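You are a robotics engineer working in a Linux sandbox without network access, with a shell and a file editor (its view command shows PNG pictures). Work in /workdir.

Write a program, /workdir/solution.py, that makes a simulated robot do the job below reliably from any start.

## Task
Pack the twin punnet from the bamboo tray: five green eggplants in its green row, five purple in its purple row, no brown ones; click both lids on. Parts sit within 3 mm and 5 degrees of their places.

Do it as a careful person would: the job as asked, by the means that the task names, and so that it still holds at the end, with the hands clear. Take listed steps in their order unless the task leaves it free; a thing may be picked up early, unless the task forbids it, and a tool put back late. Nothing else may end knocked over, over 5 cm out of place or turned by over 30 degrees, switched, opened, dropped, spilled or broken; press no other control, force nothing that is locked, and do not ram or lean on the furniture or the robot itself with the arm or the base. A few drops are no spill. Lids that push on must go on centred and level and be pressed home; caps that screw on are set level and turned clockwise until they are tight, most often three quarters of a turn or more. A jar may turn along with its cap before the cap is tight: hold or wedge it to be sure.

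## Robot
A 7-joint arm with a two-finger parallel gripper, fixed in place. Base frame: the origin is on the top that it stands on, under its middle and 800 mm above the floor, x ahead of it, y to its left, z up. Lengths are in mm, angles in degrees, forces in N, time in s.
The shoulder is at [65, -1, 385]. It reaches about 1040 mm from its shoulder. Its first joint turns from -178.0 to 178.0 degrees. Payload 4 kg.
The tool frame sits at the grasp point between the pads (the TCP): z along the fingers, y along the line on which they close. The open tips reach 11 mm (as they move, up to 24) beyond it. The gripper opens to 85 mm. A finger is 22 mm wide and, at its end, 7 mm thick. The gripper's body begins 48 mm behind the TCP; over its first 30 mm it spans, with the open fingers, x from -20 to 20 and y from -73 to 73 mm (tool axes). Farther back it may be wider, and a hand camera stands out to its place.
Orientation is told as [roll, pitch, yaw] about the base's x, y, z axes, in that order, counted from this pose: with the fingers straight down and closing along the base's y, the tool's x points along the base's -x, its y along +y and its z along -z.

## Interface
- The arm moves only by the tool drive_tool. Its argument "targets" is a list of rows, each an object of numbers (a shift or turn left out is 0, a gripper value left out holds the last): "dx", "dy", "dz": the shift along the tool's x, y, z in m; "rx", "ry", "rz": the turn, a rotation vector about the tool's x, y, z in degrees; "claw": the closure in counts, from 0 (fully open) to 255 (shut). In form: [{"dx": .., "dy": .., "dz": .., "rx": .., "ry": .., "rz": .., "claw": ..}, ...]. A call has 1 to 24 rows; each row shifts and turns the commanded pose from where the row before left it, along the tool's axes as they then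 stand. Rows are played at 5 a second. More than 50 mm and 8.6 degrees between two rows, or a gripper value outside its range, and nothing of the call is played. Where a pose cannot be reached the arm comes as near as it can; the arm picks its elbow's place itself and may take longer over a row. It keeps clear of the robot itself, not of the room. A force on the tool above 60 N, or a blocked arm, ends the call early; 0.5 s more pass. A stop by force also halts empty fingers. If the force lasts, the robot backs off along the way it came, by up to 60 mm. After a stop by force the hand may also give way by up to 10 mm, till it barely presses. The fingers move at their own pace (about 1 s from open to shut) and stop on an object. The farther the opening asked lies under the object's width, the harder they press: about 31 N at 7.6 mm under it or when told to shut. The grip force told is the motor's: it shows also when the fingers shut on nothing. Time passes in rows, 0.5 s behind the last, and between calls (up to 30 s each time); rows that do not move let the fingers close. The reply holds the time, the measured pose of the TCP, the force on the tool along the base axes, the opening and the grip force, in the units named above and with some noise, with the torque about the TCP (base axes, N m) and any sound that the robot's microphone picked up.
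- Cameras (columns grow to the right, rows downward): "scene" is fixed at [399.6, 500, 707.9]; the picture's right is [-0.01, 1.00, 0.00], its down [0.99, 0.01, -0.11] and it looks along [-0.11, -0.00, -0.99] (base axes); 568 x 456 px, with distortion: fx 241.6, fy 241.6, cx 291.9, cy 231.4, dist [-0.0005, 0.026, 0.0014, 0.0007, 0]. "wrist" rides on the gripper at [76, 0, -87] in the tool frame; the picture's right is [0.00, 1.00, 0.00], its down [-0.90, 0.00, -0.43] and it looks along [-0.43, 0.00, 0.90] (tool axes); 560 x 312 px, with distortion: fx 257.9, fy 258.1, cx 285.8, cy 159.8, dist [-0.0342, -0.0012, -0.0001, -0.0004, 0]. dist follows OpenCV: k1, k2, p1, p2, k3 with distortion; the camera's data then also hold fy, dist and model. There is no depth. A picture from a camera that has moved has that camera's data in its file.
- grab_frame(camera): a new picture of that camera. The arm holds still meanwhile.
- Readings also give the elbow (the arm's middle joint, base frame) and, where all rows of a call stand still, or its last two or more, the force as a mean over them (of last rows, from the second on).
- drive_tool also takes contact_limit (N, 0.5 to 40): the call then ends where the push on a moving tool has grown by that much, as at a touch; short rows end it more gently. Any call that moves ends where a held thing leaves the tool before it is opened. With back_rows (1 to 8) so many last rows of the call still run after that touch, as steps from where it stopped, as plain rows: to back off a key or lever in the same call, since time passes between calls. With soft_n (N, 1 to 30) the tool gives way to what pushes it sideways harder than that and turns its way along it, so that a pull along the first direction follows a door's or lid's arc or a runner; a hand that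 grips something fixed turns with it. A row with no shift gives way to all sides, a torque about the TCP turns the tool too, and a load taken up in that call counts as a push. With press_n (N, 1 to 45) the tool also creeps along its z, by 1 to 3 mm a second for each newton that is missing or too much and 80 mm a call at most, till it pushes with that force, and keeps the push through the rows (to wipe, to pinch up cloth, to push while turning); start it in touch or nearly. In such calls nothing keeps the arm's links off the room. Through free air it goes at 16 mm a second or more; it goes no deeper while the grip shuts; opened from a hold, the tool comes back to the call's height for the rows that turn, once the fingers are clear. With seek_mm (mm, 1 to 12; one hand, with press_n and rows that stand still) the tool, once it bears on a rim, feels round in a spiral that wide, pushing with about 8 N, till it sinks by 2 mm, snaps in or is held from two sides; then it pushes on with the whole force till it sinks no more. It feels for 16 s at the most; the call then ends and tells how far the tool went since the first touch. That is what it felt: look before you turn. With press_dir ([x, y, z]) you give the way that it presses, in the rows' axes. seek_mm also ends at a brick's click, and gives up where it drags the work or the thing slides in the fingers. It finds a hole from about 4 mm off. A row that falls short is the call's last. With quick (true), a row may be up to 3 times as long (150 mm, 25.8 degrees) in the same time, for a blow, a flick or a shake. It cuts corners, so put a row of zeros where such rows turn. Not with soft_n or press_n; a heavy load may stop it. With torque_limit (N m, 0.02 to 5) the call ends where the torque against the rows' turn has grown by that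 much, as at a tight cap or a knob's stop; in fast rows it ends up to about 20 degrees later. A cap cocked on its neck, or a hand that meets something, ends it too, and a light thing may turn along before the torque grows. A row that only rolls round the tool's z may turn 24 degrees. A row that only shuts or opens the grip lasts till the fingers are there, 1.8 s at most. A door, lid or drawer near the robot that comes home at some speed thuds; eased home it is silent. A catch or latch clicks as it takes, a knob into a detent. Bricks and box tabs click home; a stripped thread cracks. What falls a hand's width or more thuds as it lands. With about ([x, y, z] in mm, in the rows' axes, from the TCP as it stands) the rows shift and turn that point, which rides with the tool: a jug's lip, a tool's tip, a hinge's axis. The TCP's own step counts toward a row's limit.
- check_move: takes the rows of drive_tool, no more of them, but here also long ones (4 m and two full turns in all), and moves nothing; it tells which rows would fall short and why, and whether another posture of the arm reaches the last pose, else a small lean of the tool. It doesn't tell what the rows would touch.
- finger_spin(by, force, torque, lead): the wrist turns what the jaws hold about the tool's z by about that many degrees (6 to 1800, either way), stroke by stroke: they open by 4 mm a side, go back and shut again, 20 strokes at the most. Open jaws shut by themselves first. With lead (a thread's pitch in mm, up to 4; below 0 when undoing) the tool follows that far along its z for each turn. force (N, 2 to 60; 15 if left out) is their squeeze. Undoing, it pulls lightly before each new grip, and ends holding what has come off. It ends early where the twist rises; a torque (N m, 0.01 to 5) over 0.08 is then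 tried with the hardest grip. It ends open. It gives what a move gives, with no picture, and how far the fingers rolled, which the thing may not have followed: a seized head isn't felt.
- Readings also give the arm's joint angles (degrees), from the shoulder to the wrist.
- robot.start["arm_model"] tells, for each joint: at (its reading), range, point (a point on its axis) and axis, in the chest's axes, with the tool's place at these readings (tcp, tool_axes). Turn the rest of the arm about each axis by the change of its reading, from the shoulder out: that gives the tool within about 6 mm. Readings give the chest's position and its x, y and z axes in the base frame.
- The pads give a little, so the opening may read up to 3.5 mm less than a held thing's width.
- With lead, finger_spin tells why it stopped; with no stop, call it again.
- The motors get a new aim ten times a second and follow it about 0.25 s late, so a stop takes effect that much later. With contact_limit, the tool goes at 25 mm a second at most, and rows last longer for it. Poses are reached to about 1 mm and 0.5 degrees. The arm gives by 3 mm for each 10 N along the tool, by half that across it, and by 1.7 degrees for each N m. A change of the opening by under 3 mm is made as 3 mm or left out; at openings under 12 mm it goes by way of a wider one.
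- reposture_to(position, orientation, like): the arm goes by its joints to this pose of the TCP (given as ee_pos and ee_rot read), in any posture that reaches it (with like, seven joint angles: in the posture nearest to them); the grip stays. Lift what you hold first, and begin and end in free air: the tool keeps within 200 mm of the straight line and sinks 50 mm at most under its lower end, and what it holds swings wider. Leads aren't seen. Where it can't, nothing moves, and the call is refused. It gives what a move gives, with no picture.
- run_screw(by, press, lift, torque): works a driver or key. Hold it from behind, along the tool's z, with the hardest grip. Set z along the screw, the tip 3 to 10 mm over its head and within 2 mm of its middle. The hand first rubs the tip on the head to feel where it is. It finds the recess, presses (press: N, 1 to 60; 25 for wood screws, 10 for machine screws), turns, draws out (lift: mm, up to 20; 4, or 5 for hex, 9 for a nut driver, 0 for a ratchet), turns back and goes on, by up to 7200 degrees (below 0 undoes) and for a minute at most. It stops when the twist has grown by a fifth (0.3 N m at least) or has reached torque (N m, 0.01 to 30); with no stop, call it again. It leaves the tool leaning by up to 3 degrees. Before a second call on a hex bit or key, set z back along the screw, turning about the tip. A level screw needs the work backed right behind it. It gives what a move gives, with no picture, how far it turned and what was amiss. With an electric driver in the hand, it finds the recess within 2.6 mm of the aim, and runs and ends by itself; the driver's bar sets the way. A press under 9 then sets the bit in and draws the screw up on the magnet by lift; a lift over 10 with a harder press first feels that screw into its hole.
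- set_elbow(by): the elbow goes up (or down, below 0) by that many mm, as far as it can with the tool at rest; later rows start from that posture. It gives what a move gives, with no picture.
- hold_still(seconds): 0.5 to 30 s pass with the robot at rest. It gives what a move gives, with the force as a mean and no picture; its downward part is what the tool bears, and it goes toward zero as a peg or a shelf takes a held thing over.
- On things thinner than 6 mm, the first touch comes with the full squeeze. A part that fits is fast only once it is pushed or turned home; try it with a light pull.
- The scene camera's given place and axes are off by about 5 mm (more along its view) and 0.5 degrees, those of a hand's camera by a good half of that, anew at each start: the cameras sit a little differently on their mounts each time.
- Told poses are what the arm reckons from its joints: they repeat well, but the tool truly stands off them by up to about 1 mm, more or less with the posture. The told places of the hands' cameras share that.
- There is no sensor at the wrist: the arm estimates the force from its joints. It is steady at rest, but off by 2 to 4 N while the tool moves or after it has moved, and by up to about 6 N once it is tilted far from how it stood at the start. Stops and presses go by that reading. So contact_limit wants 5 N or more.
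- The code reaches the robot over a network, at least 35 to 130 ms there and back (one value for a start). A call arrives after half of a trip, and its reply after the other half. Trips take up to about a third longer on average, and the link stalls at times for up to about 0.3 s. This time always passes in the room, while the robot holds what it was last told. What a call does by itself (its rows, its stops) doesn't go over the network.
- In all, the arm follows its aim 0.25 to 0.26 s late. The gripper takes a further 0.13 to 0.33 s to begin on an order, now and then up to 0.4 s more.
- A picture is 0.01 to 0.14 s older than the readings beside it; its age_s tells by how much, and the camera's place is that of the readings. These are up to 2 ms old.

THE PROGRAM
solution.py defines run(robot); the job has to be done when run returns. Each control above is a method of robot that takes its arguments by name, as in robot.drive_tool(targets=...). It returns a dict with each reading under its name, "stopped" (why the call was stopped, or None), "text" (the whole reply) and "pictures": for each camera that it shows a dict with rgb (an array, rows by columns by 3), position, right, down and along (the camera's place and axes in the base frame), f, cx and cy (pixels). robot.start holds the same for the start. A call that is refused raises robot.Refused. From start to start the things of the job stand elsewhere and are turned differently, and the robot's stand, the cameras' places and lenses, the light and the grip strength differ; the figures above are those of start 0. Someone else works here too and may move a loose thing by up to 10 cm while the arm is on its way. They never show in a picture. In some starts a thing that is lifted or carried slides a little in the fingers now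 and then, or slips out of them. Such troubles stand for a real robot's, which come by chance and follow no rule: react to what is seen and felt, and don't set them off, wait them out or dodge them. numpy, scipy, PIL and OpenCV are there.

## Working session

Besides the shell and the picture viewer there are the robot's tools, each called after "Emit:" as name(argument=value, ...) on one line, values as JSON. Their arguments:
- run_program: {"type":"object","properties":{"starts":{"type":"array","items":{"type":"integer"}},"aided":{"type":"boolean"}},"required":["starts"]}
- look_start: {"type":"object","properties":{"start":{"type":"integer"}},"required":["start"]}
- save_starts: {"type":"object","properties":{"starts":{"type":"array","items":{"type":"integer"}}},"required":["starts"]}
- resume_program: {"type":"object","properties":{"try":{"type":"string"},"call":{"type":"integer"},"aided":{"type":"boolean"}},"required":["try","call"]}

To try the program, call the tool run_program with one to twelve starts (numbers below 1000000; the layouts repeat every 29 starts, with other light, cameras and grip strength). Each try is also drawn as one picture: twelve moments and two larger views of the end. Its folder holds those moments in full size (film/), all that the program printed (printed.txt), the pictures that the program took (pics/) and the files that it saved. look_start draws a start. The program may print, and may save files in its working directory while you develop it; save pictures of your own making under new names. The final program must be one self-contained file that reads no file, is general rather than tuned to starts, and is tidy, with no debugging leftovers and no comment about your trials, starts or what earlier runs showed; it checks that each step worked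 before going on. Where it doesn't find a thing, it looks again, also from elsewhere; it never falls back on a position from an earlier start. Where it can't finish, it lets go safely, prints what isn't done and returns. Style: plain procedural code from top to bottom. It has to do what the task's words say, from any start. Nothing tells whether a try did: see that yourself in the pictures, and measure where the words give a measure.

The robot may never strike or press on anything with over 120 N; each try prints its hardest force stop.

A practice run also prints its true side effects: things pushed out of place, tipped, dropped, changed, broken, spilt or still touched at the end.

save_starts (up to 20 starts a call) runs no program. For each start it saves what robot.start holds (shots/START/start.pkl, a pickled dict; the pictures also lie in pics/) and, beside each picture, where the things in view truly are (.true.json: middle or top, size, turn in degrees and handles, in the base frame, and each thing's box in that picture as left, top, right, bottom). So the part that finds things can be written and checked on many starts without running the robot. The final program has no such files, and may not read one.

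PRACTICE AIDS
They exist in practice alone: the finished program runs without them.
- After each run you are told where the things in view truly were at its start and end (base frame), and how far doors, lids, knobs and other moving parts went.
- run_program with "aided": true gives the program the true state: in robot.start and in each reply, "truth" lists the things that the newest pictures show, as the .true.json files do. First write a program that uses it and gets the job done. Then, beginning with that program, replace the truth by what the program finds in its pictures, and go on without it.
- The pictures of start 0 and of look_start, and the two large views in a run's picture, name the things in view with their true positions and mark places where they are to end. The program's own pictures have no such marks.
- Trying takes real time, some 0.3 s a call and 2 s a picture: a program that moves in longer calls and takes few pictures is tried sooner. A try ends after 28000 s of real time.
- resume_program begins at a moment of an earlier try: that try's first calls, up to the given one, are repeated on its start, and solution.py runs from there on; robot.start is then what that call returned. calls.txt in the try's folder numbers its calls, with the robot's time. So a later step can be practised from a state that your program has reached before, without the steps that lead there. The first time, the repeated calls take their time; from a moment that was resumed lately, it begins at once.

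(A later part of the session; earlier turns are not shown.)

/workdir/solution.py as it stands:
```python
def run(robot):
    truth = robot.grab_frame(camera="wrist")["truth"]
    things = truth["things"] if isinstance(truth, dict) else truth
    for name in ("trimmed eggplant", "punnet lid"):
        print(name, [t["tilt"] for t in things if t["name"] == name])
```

Emit:
resume_program(try="048_start212", call=285, aided=true)

```text
start 212: the program ran to its end; ended at 374 s after 1 calls; force stops 0; side effects: none; picture: runs/055_start212/film.png
truly, at the start (base frame, mm): trimmed eggplant middle [546.0, 595.0, 24.0], turned 12.0 degrees; trimmed eggplant middle [506.0, 556.0, 24.0], turned 152.0 degrees; trimmed eggplant middle [467.0, 515.0, 24.0], turned -23.0 degrees; trimmed eggplant middle [549.0, 516.0, 24.0], turned 46.0 degrees; trimmed eggplant middle [509.0, 475.0, 24.0], turned 38.0 degrees; trimmed eggplant middle [635.0, 513.0, 24.0], turned -103.0 degrees; trimmed eggplant middle [592.0, 474.0, 24.0], turned -50.0 degrees; trimmed eggplant middle [550.0, 429.0, 24.0], turned 124.0 degrees; trimmed eggplant middle [631.0, 433.0, 24.0], turned -163.0 degrees; trimmed eggplant middle [591.0, 392.0, 24.0], turned -137.0 degrees; punnet lid middle [343.0, 259.0, 21.0], turned -132.0 degrees; punnet lid middle [327.0, 134.0, 21.0], turned -145.0 degrees; scale bowl middle [693.0, -99.0, 212.0], turned -135.0 degrees; scale needle middle [644.0, -50.0, 94.0], turned to -0.0 degrees (shut -60.0, open 410.0); dial scale cradle middle [693.0, -99.0, 185.0], slid to -0.0 (shut -2.0, open 16.0); dial scale middle [693.0, -99.0, 83.0], turned -135.0 degrees
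truly, at the end (base frame, mm): trimmed eggplant middle [377.0, 450.0, 31.0], turned 96.0 degrees; trimmed eggplant middle [394.0, 347.0, 31.0], turned 151.0 degrees; trimmed eggplant middle [497.0, 330.0, 31.0], turned -23.0 degrees; trimmed eggplant middle [362.0, 378.0, 31.0], turned 46.0 degrees; trimmed eggplant middle [467.0, 360.0, 31.0], turned 38.0 degrees; trimmed eggplant middle [333.0, 407.0, 31.0], turned -10.0 degrees; trimmed eggplant middle [406.0, 420.0, 31.0], turned -51.0 degrees; trimmed eggplant middle [454.0, 287.0, 31.0], turned 123.0 degrees; trimmed eggplant middle [437.0, 392.0, 31.0], turned -163.0 degrees; trimmed eggplant middle [422.0, 317.0, 31.0], turned -137.0 degrees; punnet lid middle [436.0, 390.0, 39.0], turned -135.0 degrees; punnet lid middle [393.0, 347.0, 39.0], turned -135.0 degrees; twin punnet middle [415.0, 369.0, 18.0], turned -135.0 degrees; bamboo tray middle [570.0, 493.0, 8.0], turned -135.0 degrees; spoiled eggplant middle [591.0, 556.0, 24.0], turned 145.0 degrees; spoiled eggplant middle [673.0, 472.0, 24.0], turned 174.0 degrees
truly, parts that move: scale needle turns from -60 (shut) to 410 (open) degrees: -0 at the start, -0 to -0 on the way, -0 at the end; dial scale cradle slides from -2 (shut) to 16 (open) mm: -0 at the start, -0 to -0 on the way, -0 at the end; zero screw turns from -150 (shut) to 150 (open) degrees: 0 at the start, 0 to 0 on the way, 0 at the end
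trimmed eggplant [3, 3, 3, 3, 3, 3, 3, 3, 3, 3]
punnet lid [0, 0]
```

Emit:
resume_program(try="048_start215", call=301, aided=true)

```text
start 215: the program ran to its end; ended at 385 s after 1 calls; force stops 0; side effects: none; picture: runs/056_start215/film.png
truly, at the start (base frame, mm): trimmed eggplant middle [509.0, 560.0, 24.0], turned 15.0 degrees; trimmed eggplant middle [472.0, 519.0, 24.0], turned 155.0 degrees; trimmed eggplant middle [435.0, 476.0, 24.0], turned -20.0 degrees; trimmed eggplant middle [517.0, 481.0, 24.0], turned 49.0 degrees; trimmed eggplant middle [478.0, 438.0, 24.0], turned 41.0 degrees; trimmed eggplant middle [602.0, 483.0, 24.0], turned -100.0 degrees; trimmed eggplant middle [562.0, 441.0, 24.0], turned -47.0 degrees; trimmed eggplant middle [522.0, 394.0, 24.0], turned 127.0 degrees; trimmed eggplant middle [602.0, 402.0, 24.0], turned -160.0 degrees; trimmed eggplant middle [565.0, 360.0, 24.0], turned -134.0 degrees; punnet lid middle [293.0, 229.0, 21.0], turned -133.0 degrees; punnet lid middle [249.0, 142.0, 21.0], turned -145.0 degrees; scale bowl middle [658.0, -134.0, 212.0], turned -135.0 degrees; scale needle middle [608.0, -85.0, 94.0], turned to -0.0 degrees (shut -60.0, open 410.0); dial scale cradle middle [658.0, -134.0, 185.0], slid to -0.0 (shut -2.0, open 16.0); twin punnet middle [379.0, 332.0, 18.0], turned -135.0 degrees
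truly, at the end (base frame, mm): trimmed eggplant middle [341.0, 415.0, 31.0], turned 98.0 degrees; trimmed eggplant middle [356.0, 311.0, 31.0], turned 154.0 degrees; trimmed eggplant middle [462.0, 294.0, 31.0], turned -21.0 degrees; trimmed eggplant middle [327.0, 342.0, 31.0], turned 49.0 degrees; trimmed eggplant middle [430.0, 324.0, 31.0], turned 41.0 degrees; trimmed eggplant middle [297.0, 370.0, 31.0], turned -7.0 degrees; trimmed eggplant middle [401.0, 355.0, 31.0], turned -47.0 degrees; trimmed eggplant middle [417.0, 252.0, 31.0], turned 126.0 degrees; trimmed eggplant middle [371.0, 385.0, 31.0], turned -160.0 degrees; trimmed eggplant middle [387.0, 282.0, 31.0], turned -135.0 degrees; punnet lid middle [401.0, 355.0, 39.0], turned -135.0 degrees; punnet lid middle [357.0, 311.0, 39.0], turned -135.0 degrees; twin punnet middle [379.0, 333.0, 18.0], turned -135.0 degrees; bamboo tray middle [539.0, 459.0, 8.0], turned -131.0 degrees; spoiled eggplant middle [556.0, 523.0, 24.0], turned 148.0 degrees; spoiled eggplant middle [642.0, 444.0, 24.0], turned 177.0 degrees
truly, parts that move: scale needle turns from -60 (shut) to 410 (open) degrees: -0 at the start, -0 to -0 on the way, -0 at the end; dial scale cradle slides from -2 (shut) to 16 (open) mm: -0 at the start, -0 to -0 on the way, -0 at the end
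trimmed eggplant [3, 3, 3, 3, 3, 3, 3, 3, 3, 3]
punnet lid [0, 0]
```

Emit:
resume_program(try="048_start216", call=286, aided=true)

```text
start 216: the program ran to its end; ended at 366 s after 1 calls; force stops 0; side effects: none; picture: runs/057_start216/film.png
truly, at the start (base frame, mm): trimmed eggplant middle [561.0, 568.0, 24.0], turned 15.0 degrees; trimmed eggplant middle [524.0, 527.0, 24.0], turned 155.0 degrees; trimmed eggplant middle [488.0, 483.0, 24.0], turned -19.0 degrees; trimmed eggplant middle [569.0, 489.0, 24.0], turned 50.0 degrees; trimmed eggplant middle [531.0, 446.0, 24.0], turned 42.0 degrees; trimmed eggplant middle [655.0, 492.0, 24.0], turned -100.0 degrees; trimmed eggplant middle [615.0, 450.0, 24.0], turned -46.0 degrees; trimmed eggplant middle [576.0, 403.0, 24.0], turned 127.0 degrees; trimmed eggplant middle [656.0, 412.0, 24.0], turned -160.0 degrees; trimmed eggplant middle [619.0, 368.0, 24.0], turned -134.0 degrees; punnet lid middle [325.0, 282.0, 21.0], turned -131.0 degrees; punnet lid middle [217.0, 215.0, 21.0], turned -111.0 degrees; twin punnet middle [414.0, 368.0, 18.0], turned -135.0 degrees; bamboo tray middle [591.0, 468.0, 8.0], turned -131.0 degrees; spoiled eggplant middle [609.0, 532.0, 24.0], turned 148.0 degrees
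truly, at the end (base frame, mm): trimmed eggplant middle [376.0, 451.0, 31.0], turned 100.0 degrees; trimmed eggplant middle [393.0, 345.0, 31.0], turned 155.0 degrees; trimmed eggplant middle [497.0, 330.0, 31.0], turned -19.0 degrees; trimmed eggplant middle [363.0, 376.0, 31.0], turned 50.0 degrees; trimmed eggplant middle [467.0, 359.0, 31.0], turned 42.0 degrees; trimmed eggplant middle [334.0, 406.0, 31.0], turned -4.0 degrees; trimmed eggplant middle [437.0, 390.0, 31.0], turned -47.0 degrees; trimmed eggplant middle [453.0, 287.0, 31.0], turned 127.0 degrees; trimmed eggplant middle [406.0, 419.0, 31.0], turned -59.0 degrees; trimmed eggplant middle [422.0, 315.0, 31.0], turned -133.0 degrees; punnet lid middle [437.0, 390.0, 39.0], turned -135.0 degrees; punnet lid middle [393.0, 346.0, 39.0], turned -135.0 degrees; twin punnet middle [415.0, 368.0, 18.0], turned -135.0 degrees; bamboo tray middle [591.0, 468.0, 8.0], turned -131.0 degrees; spoiled eggplant middle [609.0, 532.0, 24.0], turned 148.0 degrees; spoiled eggplant middle [695.0, 454.0, 24.0], turned 177.0 degrees
truly, parts that move: scale needle turns from -60 (shut) to 410 (open) degrees: -0 at the start, -0 to -0 on the way, -0 at the end
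trimmed eggplant [3, 3, 3, 3, 3, 3, 3, 3, 3, 3]
punnet lid [0, 0]
```

Emit:
resume_program(try="048_start217", call=309, aided=true)

```text
start 217: the program ran to its end; ended at 406 s after 1 calls; force stops 0; side effects: none; picture: runs/058_start217/film.png
truly, at the start (base frame, mm): trimmed eggplant middle [776.0, 120.0, 24.0], turned -36.0 degrees; trimmed eggplant middle [721.0, 123.0, 24.0], turned 103.0 degrees; trimmed eggplant middle [664.0, 124.0, 24.0], turned -71.0 degrees; trimmed eggplant middle [720.0, 64.0, 24.0], turned -2.0 degrees; trimmed eggplant middle [662.0, 67.0, 24.0], turned -10.0 degrees; trimmed eggplant middle [774.0, -2.0, 24.0], turned -151.0 degrees; trimmed eggplant middle [717.0, 4.0, 24.0], turned -98.0 degrees; trimmed eggplant middle [655.0, 5.0, 24.0], turned 76.0 degrees; trimmed eggplant middle [712.0, -52.0, 24.0], turned 149.0 degrees; trimmed eggplant middle [655.0, -50.0, 24.0], turned 175.0 degrees; punnet lid middle [365.0, 95.0, 21.0], turned -180.0 degrees; punnet lid middle [250.0, 31.0, 21.0], turned 180.0 degrees; twin punnet middle [503.0, 67.0, 18.0], turned 180.0 degrees; bamboo tray middle [716.0, 33.0, 8.0], turned 177.0 degrees; spoiled eggplant middle [770.0, -57.0, 24.0], turned 126.0 degrees; spoiled eggplant middle [777.0, 60.0, 24.0], turned 97.0 degrees
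truly, at the end (base frame, mm): trimmed eggplant middle [534.0, 152.0, 31.0], turned 44.0 degrees; trimmed eggplant middle [474.0, 109.0, 31.0], turned 103.0 degrees; trimmed eggplant middle [535.0, 25.0, 31.0], turned -71.0 degrees; trimmed eggplant middle [473.0, 67.0, 31.0], turned -2.0 degrees; trimmed eggplant middle [535.0, -18.0, 31.0], turned -10.0 degrees; trimmed eggplant middle [473.0, 152.0, 31.0], turned -151.0 degrees; trimmed eggplant middle [536.0, 110.0, 31.0], turned -99.0 degrees; trimmed eggplant middle [473.0, -18.0, 31.0], turned 76.0 degrees; trimmed eggplant middle [536.0, 68.0, 31.0], turned 149.0 degrees; trimmed eggplant middle [472.0, 26.0, 31.0], turned 175.0 degrees; punnet lid middle [534.0, 67.0, 39.0], turned -180.0 degrees; punnet lid middle [472.0, 67.0, 39.0], turned -180.0 degrees; twin punnet middle [503.0, 67.0, 18.0], turned 180.0 degrees; bamboo tray middle [716.0, 33.0, 8.0], turned 177.0 degrees; spoiled eggplant middle [777.0, 60.0, 24.0], turned 97.0 degrees; spoiled eggplant middle [770.0, -57.0, 24.0], turned 126.0 degrees
truly, parts that move: top left drawer unit drawer slides from 0 (shut) to 393 (open) mm: 0 at the start, 0 to 0 on the way, 0 at the end; top right drawer unit drawer slides from 0 (shut) to 393 (open) mm: 0 at the start, 0 to 0 on the way, 0 at the end
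trimmed eggplant [3, 3, 3, 3, 3, 3, 3, 3, 3, 3]
punnet lid [0, 0]
```

Emit:
resume_program(try="048_start219", call=303, aided=true)

```text
start 219: the program ran to its end; ended at 383 s after 1 calls; force stops 0; side effects: none; picture: runs/059_start219/film.png
truly, at the start (base frame, mm): trimmed eggplant middle [761.0, 74.0, 24.0], turned -31.0 degrees; trimmed eggplant middle [706.0, 72.0, 24.0], turned 109.0 degrees; trimmed eggplant middle [649.0, 68.0, 24.0], turned -66.0 degrees; trimmed eggplant middle [710.0, 13.0, 24.0], turned 3.0 degrees; trimmed eggplant middle [652.0, 11.0, 24.0], turned -5.0 degrees; trimmed eggplant middle [770.0, -47.0, 24.0], turned -146.0 degrees; trimmed eggplant middle [712.0, -47.0, 24.0], turned -93.0 degrees; trimmed eggplant middle [651.0, -51.0, 24.0], turned 81.0 degrees; trimmed eggplant middle [713.0, -103.0, 24.0], turned 154.0 degrees; trimmed eggplant middle [656.0, -106.0, 24.0], turned 180.0 degrees; punnet lid middle [364.0, -81.0, 21.0], turned -180.0 degrees; punnet lid middle [265.0, -37.0, 21.0], turned -176.0 degrees
truly, at the end (base frame, mm): trimmed eggplant middle [535.0, 50.0, 31.0], turned -31.0 degrees; trimmed eggplant middle [473.0, -33.0, 31.0], turned 108.0 degrees; trimmed eggplant middle [534.0, -119.0, 31.0], turned -66.0 degrees; trimmed eggplant middle [473.0, 9.0, 31.0], turned 3.0 degrees; trimmed eggplant middle [536.0, -76.0, 31.0], turned -5.0 degrees; trimmed eggplant middle [472.0, 51.0, 31.0], turned -146.0 degrees; trimmed eggplant middle [536.0, -33.0, 31.0], turned -93.0 degrees; trimmed eggplant middle [473.0, -119.0, 31.0], turned 81.0 degrees; trimmed eggplant middle [536.0, 9.0, 31.0], turned 154.0 degrees; trimmed eggplant middle [473.0, -75.0, 31.0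], turned -180.0 degrees; punnet lid middle [535.0, -33.0, 39.0], turned 180.0 degrees; punnet lid middle [473.0, -33.0, 39.0], turned -180.0 degrees; twin punnet middle [504.0, -33.0, 18.0], turned 180.0 degrees; bamboo tray middle [709.0, -18.0, 8.0], turned -178.0 degrees; spoiled eggplant middle [768.0, 14.0, 24.0], turned 102.0 degrees; spoiled eggplant middle [771.0, -102.0, 24.0], turned 131.0 degrees
truly, parts that move: top left drawer unit drawer slides from 0 (shut) to 393 (open) mm: 0 at the start, 0 to 0 on the way, 0 at the end; top right drawer unit drawer slides from 0 (shut) to 393 (open) mm: 0 at the start, 0 to 0 on the way, 0 at the end
trimmed eggplant [3, 3, 3, 3, 3, 3, 3, 3, 3, 3]
punnet lid [0, 0]
```

Emit:
resume_program(try="048_start222", call=308, aided=true)

```text
start 222: the program ran to its end; ended at 403 s after 1 calls; force stops 0; side effects: none; picture: runs/060_start222/film.png
truly, at the start (base frame, mm): trimmed eggplant middle [506.0, 542.0, 24.0], turned 15.0 degrees; trimmed eggplant middle [469.0, 501.0, 24.0], turned 155.0 degrees; trimmed eggplant middle [433.0, 457.0, 24.0], turned -19.0 degrees; trimmed eggplant middle [514.0, 464.0, 24.0], turned 50.0 degrees; trimmed eggplant middle [476.0, 420.0, 24.0], turned 42.0 degrees; trimmed eggplant middle [600.0, 466.0, 24.0], turned -99.0 degrees; trimmed eggplant middle [560.0, 424.0, 24.0], turned -46.0 degrees; trimmed eggplant middle [521.0, 377.0, 24.0], turned 128.0 degrees; trimmed eggplant middle [601.0, 386.0, 24.0], turned -160.0 degrees; trimmed eggplant middle [564.0, 343.0, 24.0], turned -133.0 degrees; punnet lid middle [267.0, 256.0, 21.0], turned -132.0 degrees; punnet lid middle [240.0, 142.0, 21.0], turned -128.0 degrees; scale bowl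 middle [658.0, -134.0, 212.0], turned -135.0 degrees; dial scale cradle middle [658.0, -134.0, 185.0], slid to -0.0 (shut -2.0, open 16.0); scale needle middle [608.0, -85.0, 94.0], turned to -0.0 degrees (shut -60.0, open 410.0); dial scale middle [657.0, -134.0, 83.0], turned -135.0 degrees
truly, at the end (base frame, mm): trimmed eggplant middle [342.0, 414.0, 31.0], turned 16.0 degrees; trimmed eggplant middle [357.0, 311.0, 31.0], turned 155.0 degrees; trimmed eggplant middle [462.0, 295.0, 31.0], turned -19.0 degrees; trimmed eggplant middle [328.0, 341.0, 31.0], turned 50.0 degrees; trimmed eggplant middle [432.0, 325.0, 31.0], turned 42.0 degrees; trimmed eggplant middle [296.0, 371.0, 31.0], turned -99.0 degrees; trimmed eggplant middle [402.0, 356.0, 31.0], turned -46.0 degrees; trimmed eggplant middle [418.0, 251.0, 31.0], turned 127.0 degrees; trimmed eggplant middle [372.0, 385.0, 31.0], turned -159.0 degrees; trimmed eggplant middle [387.0, 280.0, 31.0], turned -133.0 degrees; punnet lid middle [402.0, 354.0, 39.0], turned -135.0 degrees; punnet lid middle [358.0, 310.0, 39.0], turned -135.0 degrees; twin punnet middle [380.0, 332.0, 18.0], turned -135.0 degrees; bamboo tray middle [537.0, 442.0, 8.0], turned -131.0 degrees; spoiled eggplant middle [554.0, 506.0, 24.0], turned 148.0 degrees; spoiled eggplant middle [640.0, 428.0, 24.0], turned 177.0 degrees
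truly, parts that move: dial scale cradle slides from -2 (shut) to 16 (open) mm: -0 at the start, -0 to -0 on the way, -0 at the end; scale needle turns from -60 (shut) to 410 (open) degrees: -0 at the start, -0 to -0 on the way, -0 at the end; zero screw turns from -150 (shut) to 150 (open) degrees: 0 at the start, 0 to 0 on the way, 0 at the end
trimmed eggplant [3, 3, 3, 3, 3, 3, 3, 3, 3, 3]
punnet lid [0, 0]
```

```bash
cd /workdir && cp dev/final_048.py solution.py && cmp solution.py runs/048_start223/solution.py && echo "identical to the tried program" && grep -n "open(\|import \|print(" solution.py; python3 - <<'E'
import glob
from PIL import Image, ImageDraw
n=9;W,H=176,98
rows=[]
for s,k in ((220,27),(219,23),(222,24),(214,23)):
    fs=sorted(glob.glob(f'/workdir/runs/048_start{s}/pics/*.png'))[-k:]
    rows+=[(s,fs[i:i+n]) for i in range(0,len(fs),n)]
im=Image.new('RGB',(W*n,H*len(rows)))
for r,(s,fs) in enumerate(rows):
    for i,f in enumerate(fs):
        p=Image.open(f).convert('RGB').resize((W,H),Image.LANCZOS)
        ImageDraw.Draw(p).text((2,2),f"{s}/"+f.split('/')[-1][:3],fill=(255,0,0))
        im.paste(p,(i*W,r*H))
im.save('/workdir/dev/a.png')
E
```

```text
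identical to the tried program
6:from types import SimpleNamespace
8:import cv2
9:import numpy as np
10:from scipy.ndimage import gaussian_filter1d, map_coordinates
11:from scipy.optimize import least_squares, minimize
12:from scipy.spatial.transform import Rotation
1276:        print("Stopped:", trouble)
1283:            print(f"Not done: the {name} row lacks {len(arm.empty[colour])} of its eggplants.")
1285:            print(f"Not done: the {name} row's lid is not clicked on.")
1287:        print(f"Not done: {len(arm.askew)} of the eggplants could not be set straight in their cells.")
```

View /workdir/dev/a.png

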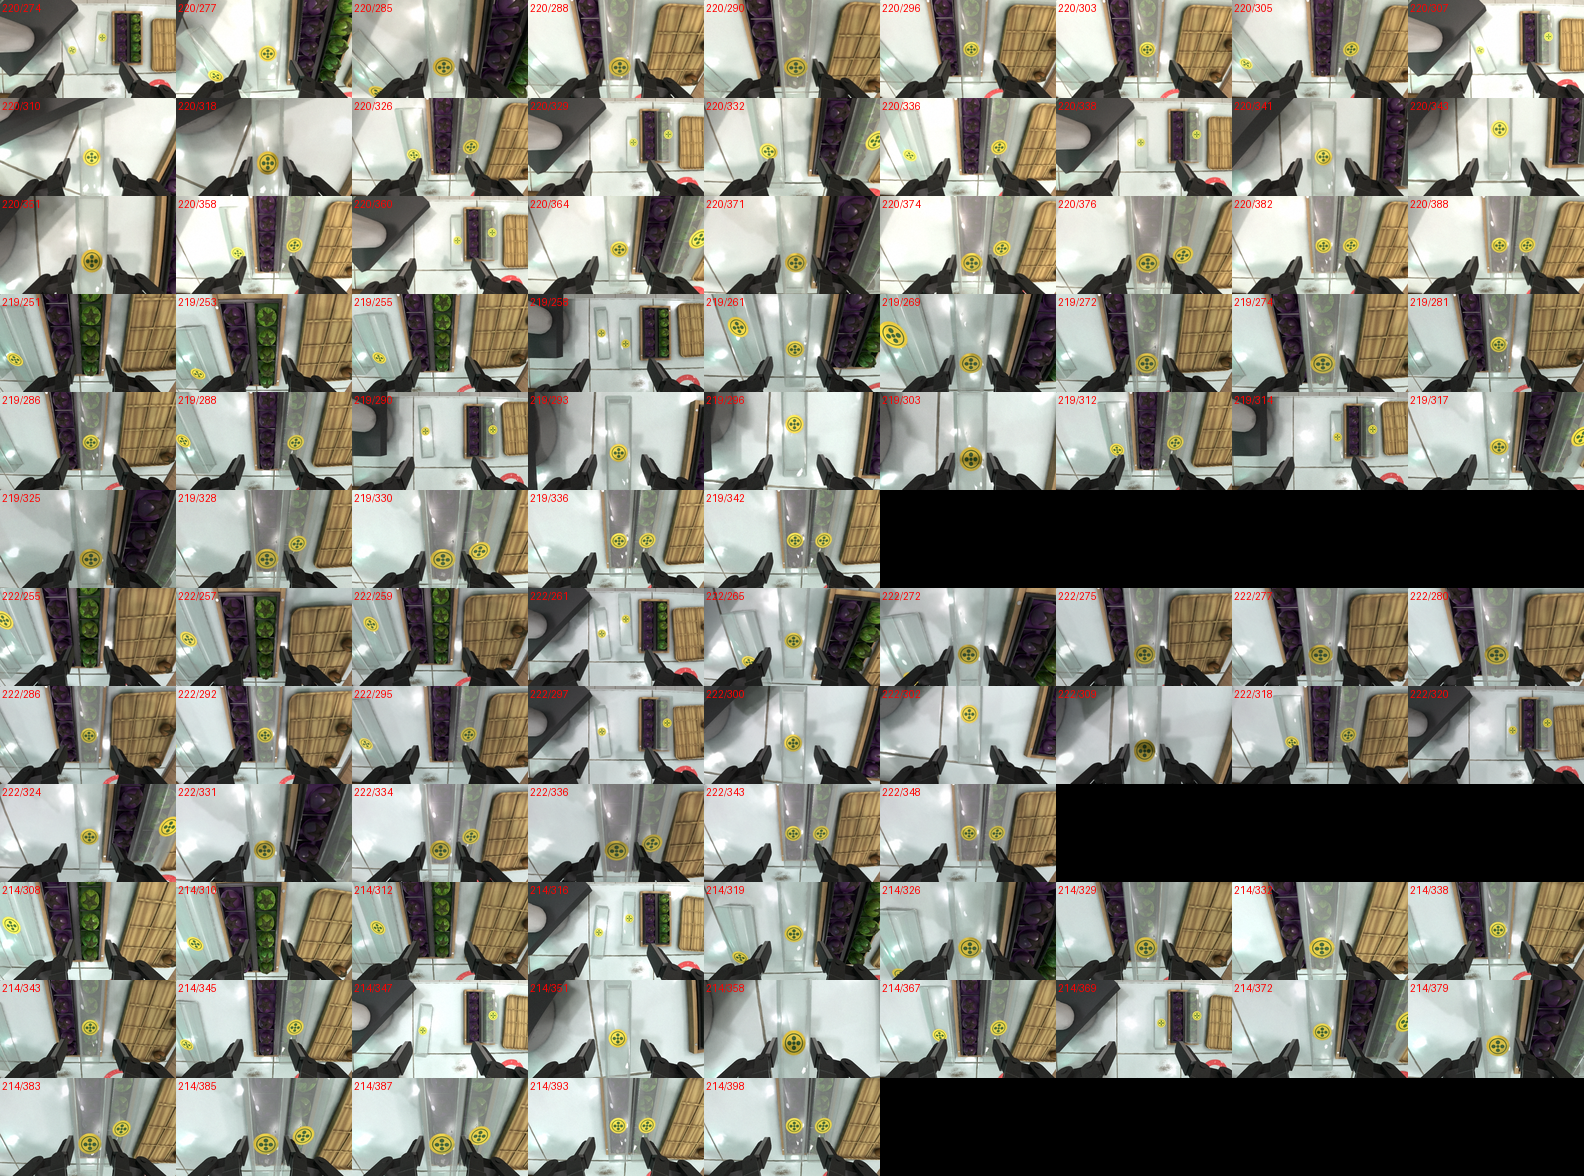

